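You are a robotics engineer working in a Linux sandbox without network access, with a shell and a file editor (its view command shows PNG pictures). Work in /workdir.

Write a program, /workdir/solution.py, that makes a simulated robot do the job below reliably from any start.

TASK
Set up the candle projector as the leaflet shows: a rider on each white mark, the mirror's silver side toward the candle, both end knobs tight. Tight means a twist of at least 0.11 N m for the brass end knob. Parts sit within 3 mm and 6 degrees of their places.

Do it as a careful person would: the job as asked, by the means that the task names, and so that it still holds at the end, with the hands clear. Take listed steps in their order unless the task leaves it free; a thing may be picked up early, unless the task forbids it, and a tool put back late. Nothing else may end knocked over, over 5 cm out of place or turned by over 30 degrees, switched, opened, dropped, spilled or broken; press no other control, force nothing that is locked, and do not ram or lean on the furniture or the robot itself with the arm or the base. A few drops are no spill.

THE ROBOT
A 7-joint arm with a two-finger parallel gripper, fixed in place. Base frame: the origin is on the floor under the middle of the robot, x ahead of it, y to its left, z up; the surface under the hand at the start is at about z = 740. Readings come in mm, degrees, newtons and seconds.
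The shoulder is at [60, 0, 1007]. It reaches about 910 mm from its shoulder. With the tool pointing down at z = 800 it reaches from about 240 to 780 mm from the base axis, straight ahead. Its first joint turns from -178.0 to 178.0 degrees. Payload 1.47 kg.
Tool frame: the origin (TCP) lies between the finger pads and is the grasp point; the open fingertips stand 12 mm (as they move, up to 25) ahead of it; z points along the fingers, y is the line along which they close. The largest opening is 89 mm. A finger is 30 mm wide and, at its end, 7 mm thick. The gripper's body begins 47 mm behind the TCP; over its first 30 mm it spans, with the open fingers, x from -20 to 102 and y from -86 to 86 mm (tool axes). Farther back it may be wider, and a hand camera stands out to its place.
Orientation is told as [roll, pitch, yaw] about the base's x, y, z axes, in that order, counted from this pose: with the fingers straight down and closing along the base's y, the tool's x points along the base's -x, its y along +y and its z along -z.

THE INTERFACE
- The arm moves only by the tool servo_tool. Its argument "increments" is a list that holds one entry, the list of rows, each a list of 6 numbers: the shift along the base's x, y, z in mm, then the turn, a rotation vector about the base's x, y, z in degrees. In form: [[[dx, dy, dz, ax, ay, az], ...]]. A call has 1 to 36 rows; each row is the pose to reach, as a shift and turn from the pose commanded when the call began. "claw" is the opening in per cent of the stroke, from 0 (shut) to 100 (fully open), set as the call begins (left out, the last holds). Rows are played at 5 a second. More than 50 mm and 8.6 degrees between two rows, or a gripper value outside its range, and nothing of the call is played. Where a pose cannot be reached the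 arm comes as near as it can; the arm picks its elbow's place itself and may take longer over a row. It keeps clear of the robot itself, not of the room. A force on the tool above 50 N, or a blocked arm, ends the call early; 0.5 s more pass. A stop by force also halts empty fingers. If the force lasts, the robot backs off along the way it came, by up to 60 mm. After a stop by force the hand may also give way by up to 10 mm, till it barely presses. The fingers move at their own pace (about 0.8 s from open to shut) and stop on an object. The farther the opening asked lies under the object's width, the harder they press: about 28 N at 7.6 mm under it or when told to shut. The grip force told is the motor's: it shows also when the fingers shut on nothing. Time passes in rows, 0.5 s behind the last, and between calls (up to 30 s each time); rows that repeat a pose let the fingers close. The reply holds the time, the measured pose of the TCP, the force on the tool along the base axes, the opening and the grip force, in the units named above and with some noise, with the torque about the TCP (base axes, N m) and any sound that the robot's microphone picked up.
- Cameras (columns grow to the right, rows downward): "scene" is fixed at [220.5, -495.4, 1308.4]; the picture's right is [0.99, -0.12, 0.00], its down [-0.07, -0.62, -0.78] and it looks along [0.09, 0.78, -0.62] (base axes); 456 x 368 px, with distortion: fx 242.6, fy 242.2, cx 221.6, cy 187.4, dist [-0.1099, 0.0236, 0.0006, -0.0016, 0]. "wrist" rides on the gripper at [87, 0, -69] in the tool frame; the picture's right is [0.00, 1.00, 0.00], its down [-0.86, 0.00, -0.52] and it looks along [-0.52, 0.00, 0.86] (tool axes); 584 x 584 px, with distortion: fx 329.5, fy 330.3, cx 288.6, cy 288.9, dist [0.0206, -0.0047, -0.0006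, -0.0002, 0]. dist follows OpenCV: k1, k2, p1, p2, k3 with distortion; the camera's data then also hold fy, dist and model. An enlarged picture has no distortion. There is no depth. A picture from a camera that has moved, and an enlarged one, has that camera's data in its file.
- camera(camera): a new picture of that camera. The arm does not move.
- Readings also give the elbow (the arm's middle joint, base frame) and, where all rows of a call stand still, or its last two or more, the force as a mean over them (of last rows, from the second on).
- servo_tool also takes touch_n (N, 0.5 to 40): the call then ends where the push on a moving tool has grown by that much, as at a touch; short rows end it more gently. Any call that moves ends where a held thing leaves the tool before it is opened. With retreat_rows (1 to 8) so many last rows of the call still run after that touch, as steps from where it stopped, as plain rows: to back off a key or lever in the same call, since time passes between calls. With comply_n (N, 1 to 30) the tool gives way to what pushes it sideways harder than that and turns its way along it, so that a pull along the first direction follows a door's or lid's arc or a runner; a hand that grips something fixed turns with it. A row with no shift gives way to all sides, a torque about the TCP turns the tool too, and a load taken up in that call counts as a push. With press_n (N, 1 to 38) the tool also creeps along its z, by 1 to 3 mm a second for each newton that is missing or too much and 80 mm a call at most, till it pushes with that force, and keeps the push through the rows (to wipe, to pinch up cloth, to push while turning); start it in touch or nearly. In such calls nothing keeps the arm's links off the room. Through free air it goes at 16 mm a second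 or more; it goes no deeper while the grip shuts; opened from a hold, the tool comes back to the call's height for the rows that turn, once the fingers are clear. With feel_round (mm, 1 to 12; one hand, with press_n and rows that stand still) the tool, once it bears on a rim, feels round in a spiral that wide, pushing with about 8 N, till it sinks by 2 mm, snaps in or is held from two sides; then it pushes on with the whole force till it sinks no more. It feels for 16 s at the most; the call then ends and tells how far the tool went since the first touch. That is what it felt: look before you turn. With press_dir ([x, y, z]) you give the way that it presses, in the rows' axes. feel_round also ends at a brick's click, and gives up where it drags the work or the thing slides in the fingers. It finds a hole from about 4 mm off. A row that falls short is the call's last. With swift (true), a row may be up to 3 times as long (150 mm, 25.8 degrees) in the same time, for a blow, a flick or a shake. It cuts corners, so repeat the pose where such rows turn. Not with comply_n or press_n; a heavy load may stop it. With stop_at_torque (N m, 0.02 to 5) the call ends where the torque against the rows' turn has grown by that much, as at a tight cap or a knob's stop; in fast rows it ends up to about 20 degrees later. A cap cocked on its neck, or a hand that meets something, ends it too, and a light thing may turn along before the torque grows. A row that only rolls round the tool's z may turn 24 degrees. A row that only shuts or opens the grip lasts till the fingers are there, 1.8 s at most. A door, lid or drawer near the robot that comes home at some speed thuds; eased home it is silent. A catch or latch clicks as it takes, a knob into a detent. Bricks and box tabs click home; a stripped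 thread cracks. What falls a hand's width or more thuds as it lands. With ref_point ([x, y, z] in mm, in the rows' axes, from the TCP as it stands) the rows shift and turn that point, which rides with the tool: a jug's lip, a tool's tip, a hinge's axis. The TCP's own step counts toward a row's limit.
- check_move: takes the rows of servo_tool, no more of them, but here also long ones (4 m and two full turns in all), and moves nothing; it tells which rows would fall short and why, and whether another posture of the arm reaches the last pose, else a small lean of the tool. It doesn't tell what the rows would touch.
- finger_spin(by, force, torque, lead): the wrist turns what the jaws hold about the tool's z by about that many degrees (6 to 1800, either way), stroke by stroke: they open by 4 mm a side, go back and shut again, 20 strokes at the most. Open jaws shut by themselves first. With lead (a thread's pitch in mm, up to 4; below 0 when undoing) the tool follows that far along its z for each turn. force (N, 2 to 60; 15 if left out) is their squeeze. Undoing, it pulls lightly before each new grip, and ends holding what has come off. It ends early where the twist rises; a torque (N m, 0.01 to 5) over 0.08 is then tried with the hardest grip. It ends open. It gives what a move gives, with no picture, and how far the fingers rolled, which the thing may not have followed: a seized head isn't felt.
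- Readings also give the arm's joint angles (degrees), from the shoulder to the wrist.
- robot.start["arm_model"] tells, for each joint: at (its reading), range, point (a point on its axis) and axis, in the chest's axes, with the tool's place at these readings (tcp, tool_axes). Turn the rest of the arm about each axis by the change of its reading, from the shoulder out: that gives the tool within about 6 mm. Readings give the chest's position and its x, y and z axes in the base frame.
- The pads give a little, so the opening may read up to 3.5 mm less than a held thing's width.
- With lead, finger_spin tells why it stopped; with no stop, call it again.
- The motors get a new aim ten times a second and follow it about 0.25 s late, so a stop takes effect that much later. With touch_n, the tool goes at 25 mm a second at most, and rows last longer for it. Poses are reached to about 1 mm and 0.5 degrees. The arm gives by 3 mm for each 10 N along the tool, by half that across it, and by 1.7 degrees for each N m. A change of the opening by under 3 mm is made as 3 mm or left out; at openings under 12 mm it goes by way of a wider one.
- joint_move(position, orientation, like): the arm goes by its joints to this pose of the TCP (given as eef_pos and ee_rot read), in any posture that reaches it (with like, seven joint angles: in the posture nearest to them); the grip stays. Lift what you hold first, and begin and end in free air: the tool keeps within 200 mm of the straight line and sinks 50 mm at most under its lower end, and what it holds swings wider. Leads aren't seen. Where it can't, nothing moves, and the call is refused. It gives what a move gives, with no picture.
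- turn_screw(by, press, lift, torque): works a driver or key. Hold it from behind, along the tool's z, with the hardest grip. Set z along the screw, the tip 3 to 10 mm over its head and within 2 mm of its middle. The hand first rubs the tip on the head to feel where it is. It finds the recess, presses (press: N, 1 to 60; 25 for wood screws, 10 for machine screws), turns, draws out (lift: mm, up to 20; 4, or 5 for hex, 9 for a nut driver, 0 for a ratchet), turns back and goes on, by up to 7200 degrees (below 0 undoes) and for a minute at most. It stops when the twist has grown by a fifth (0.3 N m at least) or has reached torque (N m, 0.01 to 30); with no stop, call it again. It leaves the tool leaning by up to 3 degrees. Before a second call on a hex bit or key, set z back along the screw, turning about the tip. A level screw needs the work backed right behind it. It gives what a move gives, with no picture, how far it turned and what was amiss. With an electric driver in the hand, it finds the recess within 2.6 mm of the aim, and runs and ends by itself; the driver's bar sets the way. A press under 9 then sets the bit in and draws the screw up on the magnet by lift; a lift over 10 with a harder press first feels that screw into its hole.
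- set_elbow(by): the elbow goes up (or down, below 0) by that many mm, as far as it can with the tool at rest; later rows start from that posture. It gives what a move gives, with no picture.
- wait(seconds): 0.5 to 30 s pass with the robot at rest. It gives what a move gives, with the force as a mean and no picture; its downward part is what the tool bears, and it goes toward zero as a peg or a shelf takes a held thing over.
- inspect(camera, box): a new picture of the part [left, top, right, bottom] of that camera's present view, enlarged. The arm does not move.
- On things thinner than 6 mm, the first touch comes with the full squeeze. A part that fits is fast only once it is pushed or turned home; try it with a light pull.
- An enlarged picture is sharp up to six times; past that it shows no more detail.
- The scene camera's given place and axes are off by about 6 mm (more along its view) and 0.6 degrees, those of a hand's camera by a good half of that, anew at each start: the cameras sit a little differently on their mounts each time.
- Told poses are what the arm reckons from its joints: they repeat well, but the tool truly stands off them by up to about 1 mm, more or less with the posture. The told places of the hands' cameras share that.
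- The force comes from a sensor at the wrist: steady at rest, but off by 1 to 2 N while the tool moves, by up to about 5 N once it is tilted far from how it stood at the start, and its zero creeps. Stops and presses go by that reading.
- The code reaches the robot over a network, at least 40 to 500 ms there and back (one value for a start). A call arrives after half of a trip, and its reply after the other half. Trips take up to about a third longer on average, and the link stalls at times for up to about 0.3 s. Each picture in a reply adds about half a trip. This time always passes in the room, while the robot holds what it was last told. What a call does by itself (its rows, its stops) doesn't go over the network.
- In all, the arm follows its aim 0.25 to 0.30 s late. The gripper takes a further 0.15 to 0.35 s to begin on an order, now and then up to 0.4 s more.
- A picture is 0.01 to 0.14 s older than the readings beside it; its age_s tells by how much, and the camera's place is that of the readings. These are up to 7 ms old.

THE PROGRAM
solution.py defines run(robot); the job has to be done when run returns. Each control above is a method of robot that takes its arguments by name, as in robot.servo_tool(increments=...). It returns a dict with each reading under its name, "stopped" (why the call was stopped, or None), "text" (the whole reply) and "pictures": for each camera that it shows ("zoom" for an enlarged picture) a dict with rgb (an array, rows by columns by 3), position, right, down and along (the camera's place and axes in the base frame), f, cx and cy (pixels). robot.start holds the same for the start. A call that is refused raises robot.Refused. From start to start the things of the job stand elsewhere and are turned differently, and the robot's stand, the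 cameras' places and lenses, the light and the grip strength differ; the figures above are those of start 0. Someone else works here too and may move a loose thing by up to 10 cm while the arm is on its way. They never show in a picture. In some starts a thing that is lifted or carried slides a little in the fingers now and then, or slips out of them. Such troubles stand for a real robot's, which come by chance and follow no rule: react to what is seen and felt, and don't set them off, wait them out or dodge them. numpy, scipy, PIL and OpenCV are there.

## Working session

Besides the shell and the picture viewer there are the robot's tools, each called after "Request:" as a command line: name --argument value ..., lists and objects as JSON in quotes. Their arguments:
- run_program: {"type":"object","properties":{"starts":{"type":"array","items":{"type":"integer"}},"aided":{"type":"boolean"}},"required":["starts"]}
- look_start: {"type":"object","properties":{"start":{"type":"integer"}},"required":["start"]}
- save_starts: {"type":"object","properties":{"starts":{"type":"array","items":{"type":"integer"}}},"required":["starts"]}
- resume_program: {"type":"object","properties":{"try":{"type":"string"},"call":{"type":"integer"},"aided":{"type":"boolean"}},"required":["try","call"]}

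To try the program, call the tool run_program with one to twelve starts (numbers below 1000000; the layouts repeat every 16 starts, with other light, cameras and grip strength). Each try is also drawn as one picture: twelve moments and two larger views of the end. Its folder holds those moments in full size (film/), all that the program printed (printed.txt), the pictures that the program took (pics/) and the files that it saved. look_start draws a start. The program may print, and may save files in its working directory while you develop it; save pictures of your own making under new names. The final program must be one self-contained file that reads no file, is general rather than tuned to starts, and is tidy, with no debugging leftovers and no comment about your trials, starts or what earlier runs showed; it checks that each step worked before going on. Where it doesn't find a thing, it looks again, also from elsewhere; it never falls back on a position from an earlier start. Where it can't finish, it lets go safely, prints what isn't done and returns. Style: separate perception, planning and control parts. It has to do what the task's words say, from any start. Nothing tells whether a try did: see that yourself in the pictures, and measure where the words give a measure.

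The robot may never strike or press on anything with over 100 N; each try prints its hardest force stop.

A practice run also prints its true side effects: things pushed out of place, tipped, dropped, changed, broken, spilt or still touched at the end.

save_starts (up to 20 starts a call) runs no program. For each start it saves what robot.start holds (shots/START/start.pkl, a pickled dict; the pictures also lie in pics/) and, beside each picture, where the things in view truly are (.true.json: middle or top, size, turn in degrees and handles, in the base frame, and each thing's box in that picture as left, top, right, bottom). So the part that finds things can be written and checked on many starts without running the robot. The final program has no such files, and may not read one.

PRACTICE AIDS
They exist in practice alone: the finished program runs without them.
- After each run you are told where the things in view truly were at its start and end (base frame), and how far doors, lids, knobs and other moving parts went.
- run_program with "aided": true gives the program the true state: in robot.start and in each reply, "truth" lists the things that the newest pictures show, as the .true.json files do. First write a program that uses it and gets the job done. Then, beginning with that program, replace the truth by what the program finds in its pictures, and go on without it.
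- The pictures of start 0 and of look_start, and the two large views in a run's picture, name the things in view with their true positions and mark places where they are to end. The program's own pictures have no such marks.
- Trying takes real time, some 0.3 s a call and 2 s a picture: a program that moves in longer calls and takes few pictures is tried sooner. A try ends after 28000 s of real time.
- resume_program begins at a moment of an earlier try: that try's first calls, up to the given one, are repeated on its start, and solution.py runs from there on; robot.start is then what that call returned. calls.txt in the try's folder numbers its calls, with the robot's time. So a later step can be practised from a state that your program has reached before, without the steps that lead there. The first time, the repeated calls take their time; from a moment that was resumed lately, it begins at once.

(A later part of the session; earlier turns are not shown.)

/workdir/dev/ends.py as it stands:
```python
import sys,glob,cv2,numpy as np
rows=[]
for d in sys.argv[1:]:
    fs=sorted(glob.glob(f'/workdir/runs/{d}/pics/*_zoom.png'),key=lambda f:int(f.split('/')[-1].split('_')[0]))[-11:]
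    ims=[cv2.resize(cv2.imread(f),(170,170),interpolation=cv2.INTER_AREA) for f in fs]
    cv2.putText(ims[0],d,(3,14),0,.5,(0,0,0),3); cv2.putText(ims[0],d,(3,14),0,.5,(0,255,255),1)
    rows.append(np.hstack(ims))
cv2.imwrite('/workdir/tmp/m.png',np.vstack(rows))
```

Request:
run_program --starts '[110,111,112,113,114,115,116,117,118,119]'

```text
start 110: the program ran to its end; ended at 1413 s after 742 calls; force stops 0; side effects: none; picture: runs/033_start110/film.png
truly, at the start (base frame, mm): optical rail middle [394.0, 597.0, 762.0], turned -46.0 degrees; rail rider middle [23.0, 798.0, 780.0], turned -45.0 degrees; rail rider middle [73.0, 749.0, 780.0], turned -45.0 degrees; rail rider middle [122.0, 699.0, 780.0], turned -45.0 degrees; rail rider middle [172.0, 650.0, 780.0], turned -45.0 degrees; rail rider middle [221.0, 600.0, 780.0], turned -45.0 degrees; rail rider middle [271.0, 551.0, 780.0], turned -45.0 degrees; brass candle holder middle [111.0, 520.0, 766.0], turned -53.0 degrees; beeswax stub middle [206.0, 421.0, 761.0], turned 79.0 degrees; slotted holder middle [212.0, 357.0, 749.0], turned 22.0 degrees; blue-backed mirror middle [523.0, 301.0, 781.0], turned -45.0 degrees; slotted holder middle [330.0, 299.0, 766.0], turned -109.0 degrees; green-framed condenser middle [353.0, 471.0, 781.0], turned -45.0 degrees; slotted holder middle [430.0, 151.0, 766.0], turned 150.0 degrees; arrow transparency middle [580.0, 245.0, 781.0], turned -45.0 degrees; slotted holder middle [406.0, 222.0, 766.0], turned -104.0 degrees
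truly, at the end (base frame, mm): optical rail middle [394.0, 596.0, 762.0], turned -46.0 degrees; rail rider middle [520.0, 467.0, 778.0], turned 135.0 degrees; rail rider middle [470.0, 519.0, 778.0], turned 135.0 degrees; rail rider middle [419.0, 571.0, 778.0], turned -45.0 degrees; rail rider middle [268.0, 725.0, 778.0], turned -46.0 degrees; rail rider middle [317.0, 673.0, 778.0], turned 134.0 degrees; rail rider middle [369.0, 621.0, 778.0], turned 134.0 degrees; brass candle holder middle [317.0, 673.0, 804.0], turned 44.0 degrees; slotted holder middle [268.0, 725.0, 804.0], turned -46.0 degrees; blue-backed mirror middle [268.0, 725.0, 853.0], turned -45.0 degrees; slotted holder middle [369.0, 621.0, 804.0], turned -46.0 degrees; green-framed condenser middle [369.0, 621.0, 853.0], turned 134.0 degrees; slotted holder middle [470.0, 519.0, 804.0], turned 135.0 degrees; arrow transparency middle [419.0, 572.0, 853.0], turned -45.0 degrees; slotted holder middle [419.0, 571.0, 804.0], turned -45.0 degrees; red-framed objective middle [469.0, 519.0, 853.0], turned 135.0 degrees
Setback: the rider on mark 1 does not sit right.
The projector is set up.

start 111: the program ran to its end; ended at 1395 s after 728 calls; force stops 0; side effects: none; picture: runs/033_start111/film.png
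truly, at the start (base frame, mm): optical rail middle [651.0, 151.0, 762.0], turned -89.0 degrees; rail rider middle [482.0, 556.0, 780.0], turned -87.0 degrees; rail rider middle [485.0, 486.0, 780.0], turned -87.0 degrees; rail rider middle [488.0, 416.0, 780.0], turned -87.0 degrees; rail rider middle [491.0, 346.0, 780.0], turned -87.0 degrees; rail rider middle [494.0, 277.0, 780.0], turned -87.0 degrees; rail rider middle [497.0, 207.0, 780.0], turned -87.0 degrees; brass candle holder middle [405.0, 318.0, 774.0], turned -87.0 degrees; beeswax stub middle [442.0, 146.0, 761.0], turned 164.0 degrees; slotted holder middle [393.0, 94.0, 766.0], turned 107.0 degrees; blue-backed mirror middle [533.0, -157.0, 781.0], turned -90.0 degrees; slotted holder middle [447.0, 3.0, 774.0], turned -90.0 degrees; green-framed condenser middle [533.0, 83.0, 781.0], turned -90.0 degrees; slotted holder middle [374.0, -71.0, 766.0], turned -25.0 degrees; arrow transparency middle [533.0, -237.0, 781.0], turned -90.0 degrees; slotted holder middle [360.0, -170.0, 766.0], turned -71.0 degrees
truly, at the end (base frame, mm): optical rail middle [651.0, 151.0, 762.0], turned -89.0 degrees; rail rider middle [654.0, -30.0, 778.0], turned 91.0 degrees; rail rider middle [653.0, 42.0, 778.0], turned 91.0 degrees; rail rider middle [652.0, 115.0, 778.0], turned -89.0 degrees; rail rider middle [647.0, 330.0, 778.0], turned 91.0 degrees; rail rider middle [649.0, 259.0, 778.0], turned 91.0 degrees; rail rider middle [650.0, 187.0, 778.0], turned -89.0 degrees; brass candle holder middle [649.0, 258.0, 804.0], turned 91.0 degrees; beeswax stub middle [650.0, 258.0, 839.0], turned -150.0 degrees; slotted holder middle [647.0, 330.0, 804.0], turned -89.0 degrees; blue-backed mirror middle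 [647.0, 330.0, 853.0], turned -89.0 degrees; slotted holder middle [650.0, 186.0, 804.0], turned 91.0 degrees; green-framed condenser middle [651.0, 187.0, 853.0], turned -89.0 degrees; slotted holder middle [652.0, 115.0, 804.0], turned 91.0 degrees; arrow transparency middle [652.0, 115.0, 853.0], turned 91.0 degrees; slotted holder middle [654.0, -30.0, 804.0], turned 91.0 degrees
The projector is set up.

start 112: the program ran to its end; ended at 1428 s after 708 calls; force stops 0; side effects: none; picture: runs/033_start112/film.png
truly, at the start (base frame, mm): optical rail middle [608.0, 134.0, 762.0], turned -90.0 degrees; rail rider middle [481.0, 498.0, 780.0], turned -90.0 degrees; rail rider middle [481.0, 428.0, 780.0], turned -90.0 degrees; rail rider middle [481.0, 358.0, 780.0], turned -90.0 degrees; rail rider middle [481.0, 288.0, 780.0], turned -90.0 degrees; rail rider middle [481.0, 218.0, 780.0], turned -90.0 degrees; rail rider middle [481.0, 148.0, 780.0], turned -90.0 degrees; brass candle holder middle [394.0, 263.0, 774.0], turned -90.0 degrees; beeswax stub middle [367.0, 105.0, 761.0], turned 80.0 degrees; slotted holder middle [333.0, 6.0, 766.0], turned -29.0 degrees; blue-backed mirror middle [483.0, -207.0, 781.0], turned -90.0 degrees; slotted holder middle [397.0, -47.0, 774.0], turned -90.0 degrees; green-framed condenser middle [483.0, 33.0, 781.0], turned -90.0 degrees; slotted holder middle [314.0, -108.0, 766.0], turned 98.0 degrees; arrow transparency middle [483.0, -287.0, 781.0], turned -90.0 degrees; slotted holder middle [397.0, -207.0, 774.0], turned -90.0 degrees
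truly, at the end (base frame, mm): optical rail middle [608.0, 134.0, 762.0], turned -90.0 degrees; rail rider middle [608.0, -46.0, 778.0], turned 90.0 degrees; rail rider middle [608.0, 26.0, 778.0], turned 90.0 degrees; rail rider middle [608.0, 97.0, 778.0], turned 90.0 degrees; rail rider middle [608.0, 313.0, 778.0], turned 90.0 degrees; rail rider middle [607.0, 241.0, 778.0], turned 90.0 degrees; rail rider middle [608.0, 170.0, 778.0], turned -90.0 degrees; brass candle holder middle [607.0, 241.0, 804.0], turned 88.0 degrees; beeswax stub middle [608.0, 241.0, 839.0], turned -175.0 degrees; slotted holder middle [608.0, 313.0, 804.0], turned 90.0 degrees; blue-backed mirror middle [608.0, 313.0, 853.0], turned -90.0 degrees; slotted holder middle [608.0, 170.0, 804.0], turned -90.0 degrees; green-framed condenser middle [609.0, 170.0, 853.0], turned 90.0 degrees; slotted holder middle [608.0, 98.0, 804.0], turned -90.0 degrees; arrow transparency middle [608.0, 98.0, 853.0], turned 90.0 degrees; slotted holder middle [608.0, 26.0, 804.0], turned 90.0 degrees
The projector is set up.

start 113: the program ran to its end; ended at 1341 s after 713 calls; force stops 0; side effects: none; picture: runs/033_start113/film.png
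truly, at the start (base frame, mm): optical rail middle [609.0, 248.0, 762.0], turned -90.0 degrees; rail rider middle [494.0, 652.0, 780.0], turned -91.0 degrees; rail rider middle [493.0, 582.0, 780.0], turned -91.0 degrees; rail rider middle [492.0, 512.0, 780.0], turned -91.0 degrees; rail rider middle [491.0, 442.0, 780.0], turned -91.0 degrees; rail rider middle [490.0, 372.0, 780.0], turned -91.0 degrees; rail rider middle [489.0, 302.0, 780.0], turned -91.0 degrees; brass candle holder middle [404.0, 418.0, 774.0], turned -91.0 degrees; beeswax stub middle [343.0, 251.0, 761.0], turned 75.0 degrees; slotted holder middle [397.0, 183.0, 774.0], turned -90.0 degrees; blue-backed mirror middle [483.0, -57.0, 781.0], turned -90.0 degrees; slotted holder middle [397.0, 103.0, 774.0], turned -90.0 degrees; green-framed condenser middle [483.0, 183.0, 781.0], turned -90.0 degrees; slotted holder middle [311.0, 57.0, 766.0], turned 34.0 degrees; arrow transparency middle [483.0, -137.0, 781.0], turned -90.0 degrees; slotted holder middle [340.0, -154.0, 766.0], turned -49.0 degrees
truly, at the end (base frame, mm): optical rail middle [609.0, 247.0, 762.0], turned -90.0 degrees; rail rider middle [609.0, 66.0, 778.0], turned 90.0 degrees; rail rider middle [609.0, 139.0, 778.0], turned 90.0 degrees; rail rider middle [609.0, 211.0, 778.0], turned 90.0 degrees; rail rider middle [610.0, 428.0, 778.0], turned 90.0 degrees; rail rider middle [610.0, 356.0, 778.0], turned 90.0 degrees; rail rider middle [609.0, 283.0, 778.0], turned 90.0 degrees; brass candle holder middle [610.0, 356.0, 804.0], turned -91.0 degrees; beeswax stub middle [610.0, 356.0, 839.0], turned 120.0 degrees; slotted holder middle [610.0, 428.0, 804.0], turned 90.0 degrees; blue-backed mirror middle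 [610.0, 428.0, 853.0], turned -90.0 degrees; slotted holder middle [609.0, 283.0, 804.0], turned 90.0 degrees; green-framed condenser middle [609.0, 284.0, 853.0], turned 90.0 degrees; slotted holder middle [609.0, 211.0, 804.0], turned 90.0 degrees; arrow transparency middle [610.0, 211.0, 853.0], turned -90.0 degrees; slotted holder middle [610.0, 66.0, 804.0], turned 90.0 degrees
The projector is set up.

start 114: the program ran to its end; ended at 1524 s after 841 calls; force stops 0; side effects: none; picture: runs/033_start114/film.png
truly, at the start (base frame, mm): optical rail middle [461.0, 570.0, 762.0], turned 136.0 degrees; rail rider middle [77.0, 760.0, 780.0], turned -45.0 degrees; rail rider middle [127.0, 711.0, 780.0], turned -45.0 degrees; rail rider middle [176.0, 661.0, 780.0], turned -45.0 degrees; rail rider middle [226.0, 612.0, 780.0], turned -45.0 degrees; rail rider middle [275.0, 562.0, 780.0], turned -45.0 degrees; rail rider middle [325.0, 513.0, 780.0], turned -45.0 degrees; brass candle holder middle [182.0, 533.0, 774.0], turned -45.0 degrees; beeswax stub middle [199.0, 424.0, 761.0], turned 142.0 degrees; slotted holder middle [328.0, 375.0, 774.0], turned -45.0 degrees; blue-backed mirror middle [559.0, 266.0, 781.0], turned -45.0 degrees; slotted holder middle [385.0, 318.0, 774.0], turned -45.0 degrees; green-framed condenser middle [389.0, 436.0, 781.0], turned -45.0 degrees; slotted holder middle [492.0, 77.0, 766.0], turned -97.0 degrees; arrow transparency middle [615.0, 209.0, 781.0], turned -45.0 degrees; slotted holder middle [419.0, 156.0, 766.0], turned -99.0 degrees
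truly, at the end (base frame, mm): optical rail middle [461.0, 571.0, 762.0], turned 136.0 degrees; rail rider middle [331.0, 696.0, 778.0], turned -44.0 degrees; rail rider middle [383.0, 646.0, 778.0], turned -44.0 degrees; rail rider middle [435.0, 596.0, 778.0], turned -44.0 degrees; rail rider middle [487.0, 546.0, 778.0], turned 136.0 degrees; rail rider middle [539.0, 496.0, 778.0], turned 137.0 degrees; rail rider middle [592.0, 446.0, 778.0], turned -44.0 degrees; brass candle holder middle [540.0, 496.0, 804.0], turned -43.0 degrees; beeswax stub middle [540.0, 496.0, 839.0], turned 9.0 degrees; slotted holder middle [488.0, 546.0, 804.0], turned 136.0 degrees; blue-backed mirror middle [592.0, 446.0, 853.0], turned 136.0 degrees; slotted holder middle [436.0, 596.0, 804.0], turned 136.0 degrees; green-framed condenser middle [488.0, 546.0, 853.0], turned -44.0 degrees; slotted holder middle [332.0, 696.0, 804.0], turned 136.0 degrees; arrow transparency middle [436.0, 597.0, 853.0], turned -44.0 degrees; slotted holder middle [383.0, 646.0, 804.0], turned 136.0 degrees
Setback: the rider is not where it was.
The projector is set up.

start 115: the program ran to its end; ended at 1433 s after 747 calls; force stops 0; side effects: none; picture: runs/033_start115/film.png
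truly, at the start (base frame, mm): optical rail middle [361.0, 571.0, 762.0], turned -45.0 degrees; rail rider middle [-9.0, 769.0, 780.0], turned -44.0 degrees; rail rider middle [41.0, 720.0, 780.0], turned -44.0 degrees; rail rider middle [91.0, 671.0, 780.0], turned -44.0 degrees; rail rider middle [141.0, 622.0, 780.0], turned -44.0 degrees; rail rider middle [191.0, 573.0, 780.0], turned -44.0 degrees; rail rider middle [241.0, 524.0, 780.0], turned -44.0 degrees; brass candle holder middle [98.0, 542.0, 774.0], turned -44.0 degrees; beeswax stub middle [188.0, 401.0, 761.0], turned -149.0 degrees; slotted holder middle [218.0, 342.0, 766.0], turned -15.0 degrees; blue-backed mirror middle [488.0, 266.0, 781.0], turned -45.0 degrees; slotted holder middle [314.0, 318.0, 774.0], turned -45.0 degrees; green-framed condenser middle [318.0, 436.0, 781.0], turned -45.0 degrees; slotted holder middle [382.0, 132.0, 766.0], turned -64.0 degrees; arrow transparency middle [544.0, 209.0, 781.0], turned -45.0 degrees; slotted holder middle [284.0, 218.0, 766.0], turned -43.0 degrees
truly, at the end (base frame, mm): optical rail middle [361.0, 571.0, 762.0], turned -45.0 degrees; rail rider middle [490.0, 443.0, 778.0], turned 135.0 degrees; rail rider middle [438.0, 494.0, 778.0], turned 136.0 degrees; rail rider middle [387.0, 545.0, 778.0], turned -45.0 degrees; rail rider middle [234.0, 698.0, 778.0], turned 135.0 degrees; rail rider middle [286.0, 647.0, 778.0], turned -45.0 degrees; rail rider middle [336.0, 596.0, 778.0], turned 135.0 degrees; brass candle holder middle [286.0, 647.0, 804.0], turned -46.0 degrees; beeswax stub middle [286.0, 648.0, 839.0], turned 151.0 degrees; slotted holder middle [235.0, 698.0, 804.0], turned -45.0 degrees; blue-backed mirror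 middle [235.0, 698.0, 853.0], turned -45.0 degrees; slotted holder middle [336.0, 596.0, 804.0], turned 134.0 degrees; green-framed condenser middle [336.0, 596.0, 853.0], turned -46.0 degrees; slotted holder middle [490.0, 443.0, 804.0], turned -46.0 degrees; arrow transparency middle [388.0, 545.0, 853.0], turned -46.0 degrees; slotted holder middle [387.0, 545.0, 804.0], turned -46.0 degrees
Setback: the rider is not where it was.
The projector is set up.

start 116: the program ran to its end; ended at 1304 s after 722 calls; force stops 0; side effects: none; picture: runs/033_start116/film.png
truly, at the start (base frame, mm): optical rail middle [629.0, 12.0, 762.0], turned -91.0 degrees; rail rider middle [481.0, 448.0, 780.0], turned -90.0 degrees; rail rider middle [481.0, 378.0, 780.0], turned -90.0 degrees; rail rider middle [481.0, 308.0, 780.0], turned -90.0 degrees; rail rider middle [481.0, 238.0, 780.0], turned -90.0 degrees; rail rider middle [481.0, 168.0, 780.0], turned -90.0 degrees; rail rider middle [481.0, 98.0, 780.0], turned -90.0 degrees; brass candle holder middle [394.0, 213.0, 774.0], turned -90.0 degrees; beeswax stub middle [344.0, 144.0, 761.0], turned -75.0 degrees; slotted holder middle [330.0, -2.0, 766.0], turned 57.0 degrees; blue-backed mirror middle [483.0, -257.0, 781.0], turned -90.0 degrees; slotted holder middle [397.0, -97.0, 774.0], turned -90.0 degrees; green-framed condenser middle [483.0, -17.0, 781.0], turned -90.0 degrees; slotted holder middle [302.0, -194.0, 766.0], turned 85.0 degrees; arrow transparency middle [483.0, -337.0, 781.0], turned -90.0 degrees; slotted holder middle [346.0, -273.0, 766.0], turned 88.0 degrees
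truly, at the end (base frame, mm): optical rail middle [628.0, 12.0, 762.0], turned -91.0 degrees; rail rider middle [626.0, -169.0, 778.0], turned 89.0 degrees; rail rider middle [627.0, -97.0, 778.0], turned -91.0 degrees; rail rider middle [628.0, -25.0, 778.0], turned -91.0 degrees; rail rider middle [629.0, 47.0, 778.0], turned -91.0 degrees; rail rider middle [632.0, 192.0, 778.0], turned 89.0 degrees; rail rider middle [631.0, 120.0, 778.0], turned -91.0 degrees; brass candle holder middle [631.0, 119.0, 804.0], turned -91.0 degrees; beeswax stub middle [631.0, 119.0, 839.0], turned -91.0 degrees; slotted holder middle [632.0, 192.0, 804.0], turned 89.0 degrees; blue-backed mirror middle [632.0, 193.0, 853.0], turned -91.0 degrees; slotted holder middle [630.0, 48.0, 804.0], turned 89.0 degrees; green-framed condenser middle [630.0, 48.0, 853.0], turned 89.0 degrees; slotted holder middle [628.0, -24.0, 804.0], turned -91.0 degrees; arrow transparency middle [628.0, -24.0, 853.0], turned -91.0 degrees; slotted holder middle [628.0, -97.0, 804.0], turned 89.0 degrees
The projector is set up.

start 117: the program ran to its end; ended at 1464 s after 745 calls; force stops 0; side effects: none; picture: runs/033_start117/film.png
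truly, at the start (base frame, mm): optical rail middle [608.0, 121.0, 762.0], turned -92.0 degrees; rail rider middle [473.0, 531.0, 780.0], turned -95.0 degrees; rail rider middle [467.0, 461.0, 780.0], turned -95.0 degrees; rail rider middle [461.0, 391.0, 780.0], turned -95.0 degrees; rail rider middle [455.0, 322.0, 780.0], turned -95.0 degrees; rail rider middle [450.0, 252.0, 780.0], turned -95.0 degrees; rail rider middle [444.0, 182.0, 780.0], turned -95.0 degrees; brass candle holder middle [367.0, 304.0, 774.0], turned -95.0 degrees; slotted holder middle [332.0, 102.0, 766.0], turned 61.0 degrees; blue-backed mirror middle [483.0, -157.0, 781.0], turned -90.0 degrees; slotted holder middle [397.0, 3.0, 774.0], turned -90.0 degrees; green-framed condenser middle [483.0, 83.0, 781.0], turned -90.0 degrees; slotted holder middle [310.0, -183.0, 766.0], turned 77.0 degrees; arrow transparency middle [483.0, -237.0, 781.0], turned -90.0 degrees; slotted holder middle [307.0, -92.0, 766.0], turned 172.0 degrees; red-framed objective middle [483.0, 3.0, 781.0], turned -90.0 degrees
truly, at the end (base frame, mm): optical rail middle [608.0, 121.0, 762.0], turned -92.0 degrees; rail rider middle [602.0, -59.0, 778.0], turned -91.0 degrees; rail rider middle [604.0, 13.0, 778.0], turned 89.0 degrees; rail rider middle [607.0, 85.0, 778.0], turned -92.0 degrees; rail rider middle [612.0, 301.0, 778.0], turned -92.0 degrees; rail rider middle [609.0, 158.0, 778.0], turned 88.0 degrees; rail rider middle [610.0, 230.0, 778.0], turned -92.0 degrees; brass candle holder middle [611.0, 230.0, 804.0], turned 89.0 degrees; beeswax stub middle [611.0, 229.0, 839.0], turned 23.0 degrees; slotted holder middle [612.0, 301.0, 804.0], turned 88.0 degrees; blue-backed mirror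 middle [613.0, 301.0, 853.0], turned -92.0 degrees; slotted holder middle [609.0, 158.0, 804.0], turned 88.0 degrees; green-framed condenser middle [609.0, 158.0, 853.0], turned 88.0 degrees; slotted holder middle [605.0, 13.0, 804.0], turned -91.0 degrees; arrow transparency middle [607.0, 84.0, 853.0], turned -91.0 degrees; slotted holder middle [607.0, 84.0, 804.0], turned -91.0 degrees
Setback: the fingers did not close on the rider.
Setback: the fingers met something near the slotted holder.
The projector is set up.

start 118: the program ran to its end; ended at 1392 s after 721 calls; force stops 0; side effects: none; picture: runs/033_start118/film.png
truly, at the start (base frame, mm): optical rail middle [361.0, 571.0, 762.0], turned -45.0 degrees; rail rider middle [-17.0, 754.0, 780.0], turned -43.0 degrees; rail rider middle [34.0, 706.0, 780.0], turned -43.0 degrees; rail rider middle [85.0, 658.0, 780.0], turned -43.0 degrees; rail rider middle [136.0, 610.0, 780.0], turned -43.0 degrees; rail rider middle [187.0, 562.0, 780.0], turned -43.0 degrees; rail rider middle [237.0, 514.0, 780.0], turned -43.0 degrees; brass candle holder middle [94.0, 529.0, 774.0], turned -43.0 degrees; beeswax stub middle [57.0, 458.0, 748.0], turned 120.0 degrees; slotted holder middle [221.0, 318.0, 766.0], turned 46.0 degrees; blue-backed mirror middle [488.0, 266.0, 781.0], turned -45.0 degrees; slotted holder middle [314.0, 318.0, 774.0], turned -45.0 degrees; green-framed condenser middle [318.0, 436.0, 781.0], turned -45.0 degrees; slotted holder middle [324.0, 173.0, 766.0], turned 87.0 degrees; arrow transparency middle [544.0, 209.0, 781.0], turned -45.0 degrees; slotted holder middle [598.0, 307.0, 766.0], turned -61.0 degrees
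truly, at the end (base frame, mm): optical rail middle [361.0, 570.0, 762.0], turned -45.0 degrees; rail rider middle [489.0, 443.0, 778.0], turned 135.0 degrees; rail rider middle [438.0, 494.0, 778.0], turned 135.0 degrees; rail rider middle [387.0, 545.0, 778.0], turned 135.0 degrees; rail rider middle [234.0, 698.0, 778.0], turned 134.0 degrees; rail rider middle [285.0, 647.0, 778.0], turned -45.0 degrees; rail rider middle [336.0, 596.0, 778.0], turned 135.0 degrees; brass candle holder middle [285.0, 647.0, 804.0], turned -45.0 degrees; beeswax stub middle [286.0, 647.0, 839.0], turned 33.0 degrees; slotted holder middle [235.0, 698.0, 804.0], turned 134.0 degrees; blue-backed mirror middle [235.0, 698.0, 853.0], turned -46.0 degrees; slotted holder middle [336.0, 597.0, 804.0], turned 135.0 degrees; green-framed condenser middle [336.0, 597.0, 853.0], turned 135.0 degrees; slotted holder middle [438.0, 494.0, 804.0], turned -45.0 degrees; arrow transparency middle [387.0, 545.0, 853.0], turned -45.0 degrees; slotted holder middle [387.0, 545.0, 804.0], turned 134.0 degrees
The projector is set up.

start 119: the program ran to its end; ended at 1472 s after 759 calls; force stops 0; side effects: none; picture: runs/033_start119/film.png
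truly, at the start (base frame, mm): optical rail middle [598.0, 153.0, 762.0], turned -90.0 degrees; rail rider middle [481.0, 548.0, 780.0], turned -90.0 degrees; rail rider middle [481.0, 478.0, 780.0], turned -90.0 degrees; rail rider middle [481.0, 408.0, 780.0], turned -90.0 degrees; rail rider middle [481.0, 338.0, 780.0], turned -90.0 degrees; rail rider middle [481.0, 268.0, 780.0], turned -90.0 degrees; rail rider middle [481.0, 198.0, 780.0], turned -90.0 degrees; brass candle holder middle [394.0, 313.0, 774.0], turned -90.0 degrees; beeswax stub middle [387.0, 146.0, 761.0], turned -117.0 degrees; slotted holder middle [347.0, 64.0, 766.0], turned -33.0 degrees; blue-backed mirror middle [483.0, -157.0, 781.0], turned -90.0 degrees; slotted holder middle [343.0, 3.0, 766.0], turned 114.0 degrees; green-framed condenser middle [483.0, 83.0, 781.0], turned -90.0 degrees; slotted holder middle [322.0, -77.0, 766.0], turned -170.0 degrees; arrow transparency middle [483.0, -237.0, 781.0], turned -90.0 degrees; slotted holder middle [578.0, -209.0, 766.0], turned -73.0 degrees
truly, at the end (base frame, mm): optical rail middle [597.0, 153.0, 762.0], turned -90.0 degrees; rail rider middle [597.0, -27.0, 778.0], turned -90.0 degrees; rail rider middle [597.0, 44.0, 778.0], turned 90.0 degrees; rail rider middle [597.0, 117.0, 778.0], turned 90.0 degrees; rail rider middle [598.0, 333.0, 778.0], turned 89.0 degrees; rail rider middle [598.0, 260.0, 778.0], turned 89.0 degrees; rail rider middle [598.0, 189.0, 778.0], turned 90.0 degrees; brass candle holder middle [599.0, 260.0, 804.0], turned 179.0 degrees; beeswax stub middle [599.0, 260.0, 839.0], turned 108.0 degrees; slotted holder middle [599.0, 333.0, 804.0], turned 89.0 degrees; blue-backed mirror middle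 [599.0, 332.0, 853.0], turned -91.0 degrees; slotted holder middle [598.0, 189.0, 804.0], turned -91.0 degrees; green-framed condenser middle [598.0, 190.0, 853.0], turned 89.0 degrees; slotted holder middle [598.0, 44.0, 804.0], turned -90.0 degrees; arrow transparency middle [597.0, 117.0, 853.0], turned -91.0 degrees; slotted holder middle [597.0, 117.0, 804.0], turned 89.0 degrees
Setback: the fingers did not close on the end knob.
The projector is set up.
```

```bash
cd /workdir; cmp solution.py tmp/solution_033.py && echo same; ls runs/033_start110; cat runs/033_start110/printed.txt | cut -c1-300 | head; tail -3 runs/033_start110/calls.txt; sed -i 's/(200,200)/(170,170)/; s/\[-9:\]/[-11:]/' dev/ends.py; python dev/ends.py 033_start11{0,1,2,3,4,5,6,7,8,9}; ls runs/033_start110/pics | tail -4
```

```text
same
calls.txt
film
film.png
pics
printed.txt
solution.py
Setback: the rider on mark 1 does not sit right.
The projector is set up.
740 1408.6 s inspect
741 1411.7 s joint_move
742 1412.5 s servo_tool
794_zoom.json
794_zoom.png
797_zoom.json
797_zoom.png
```

View /workdir/tmp/m.png

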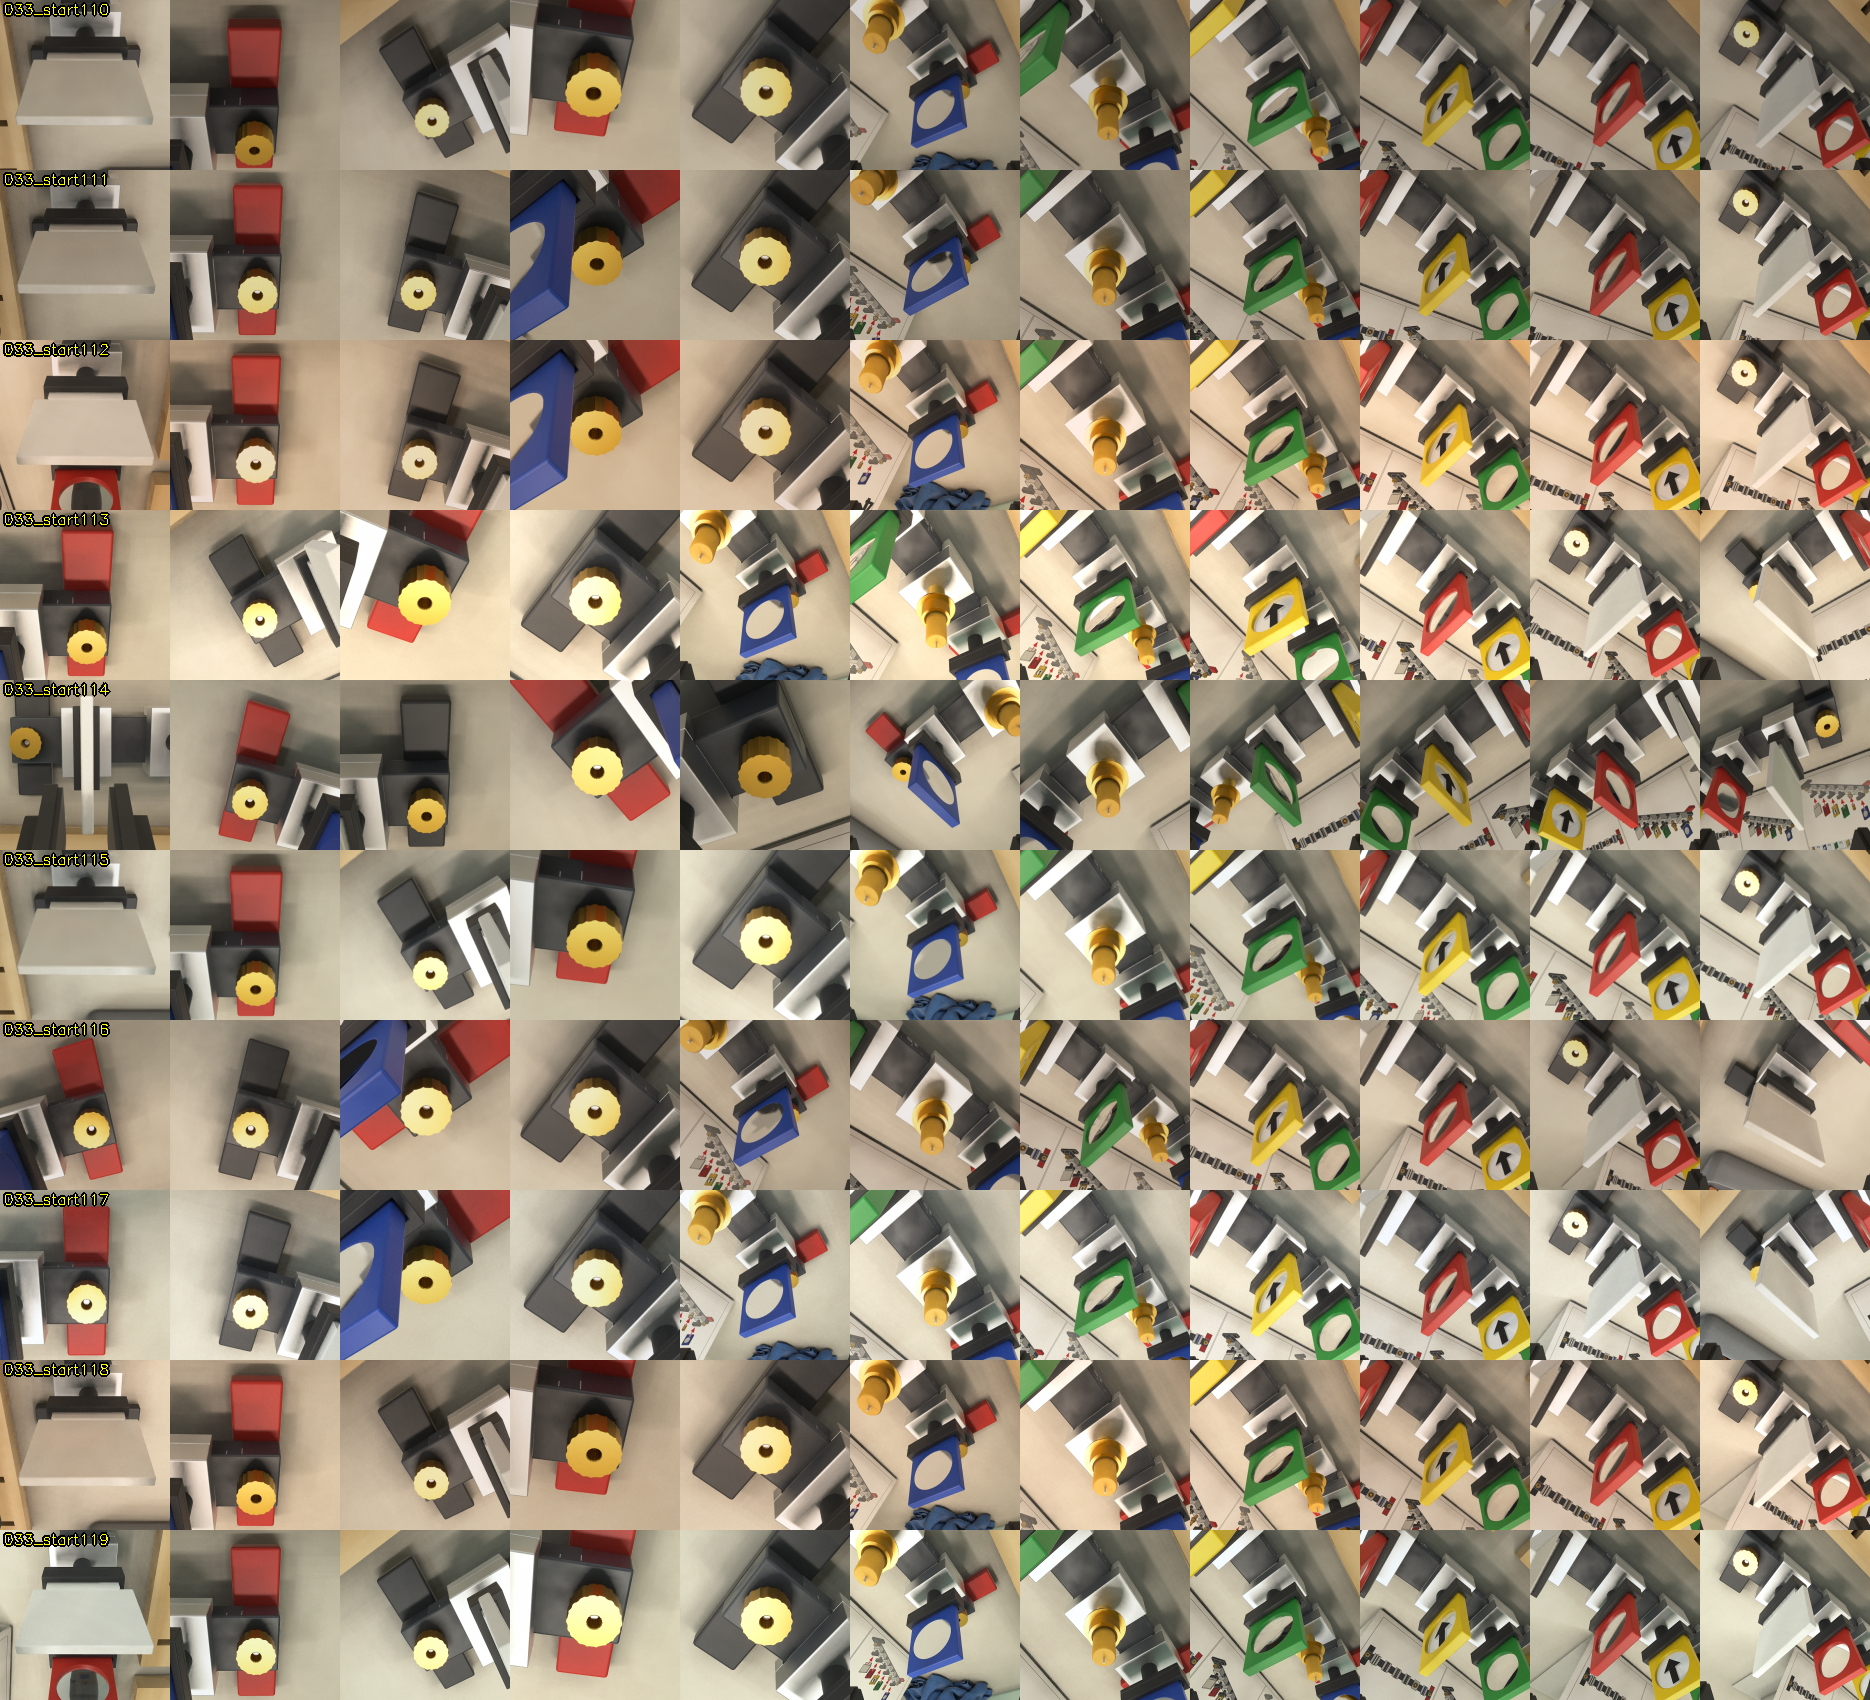

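```bash
cd /workdir && cmp solution.py tmp/solution_033.py && echo same && wc -l solution.py && python3 -c "import ast;ast.parse(open('solution.py').read());print('parses')" && grep -nE "open\(|truth|pickle|imwrite|np\.save|np\.load|debug" solution.py | head
```

```text
same
2146 solution.py
parses
```

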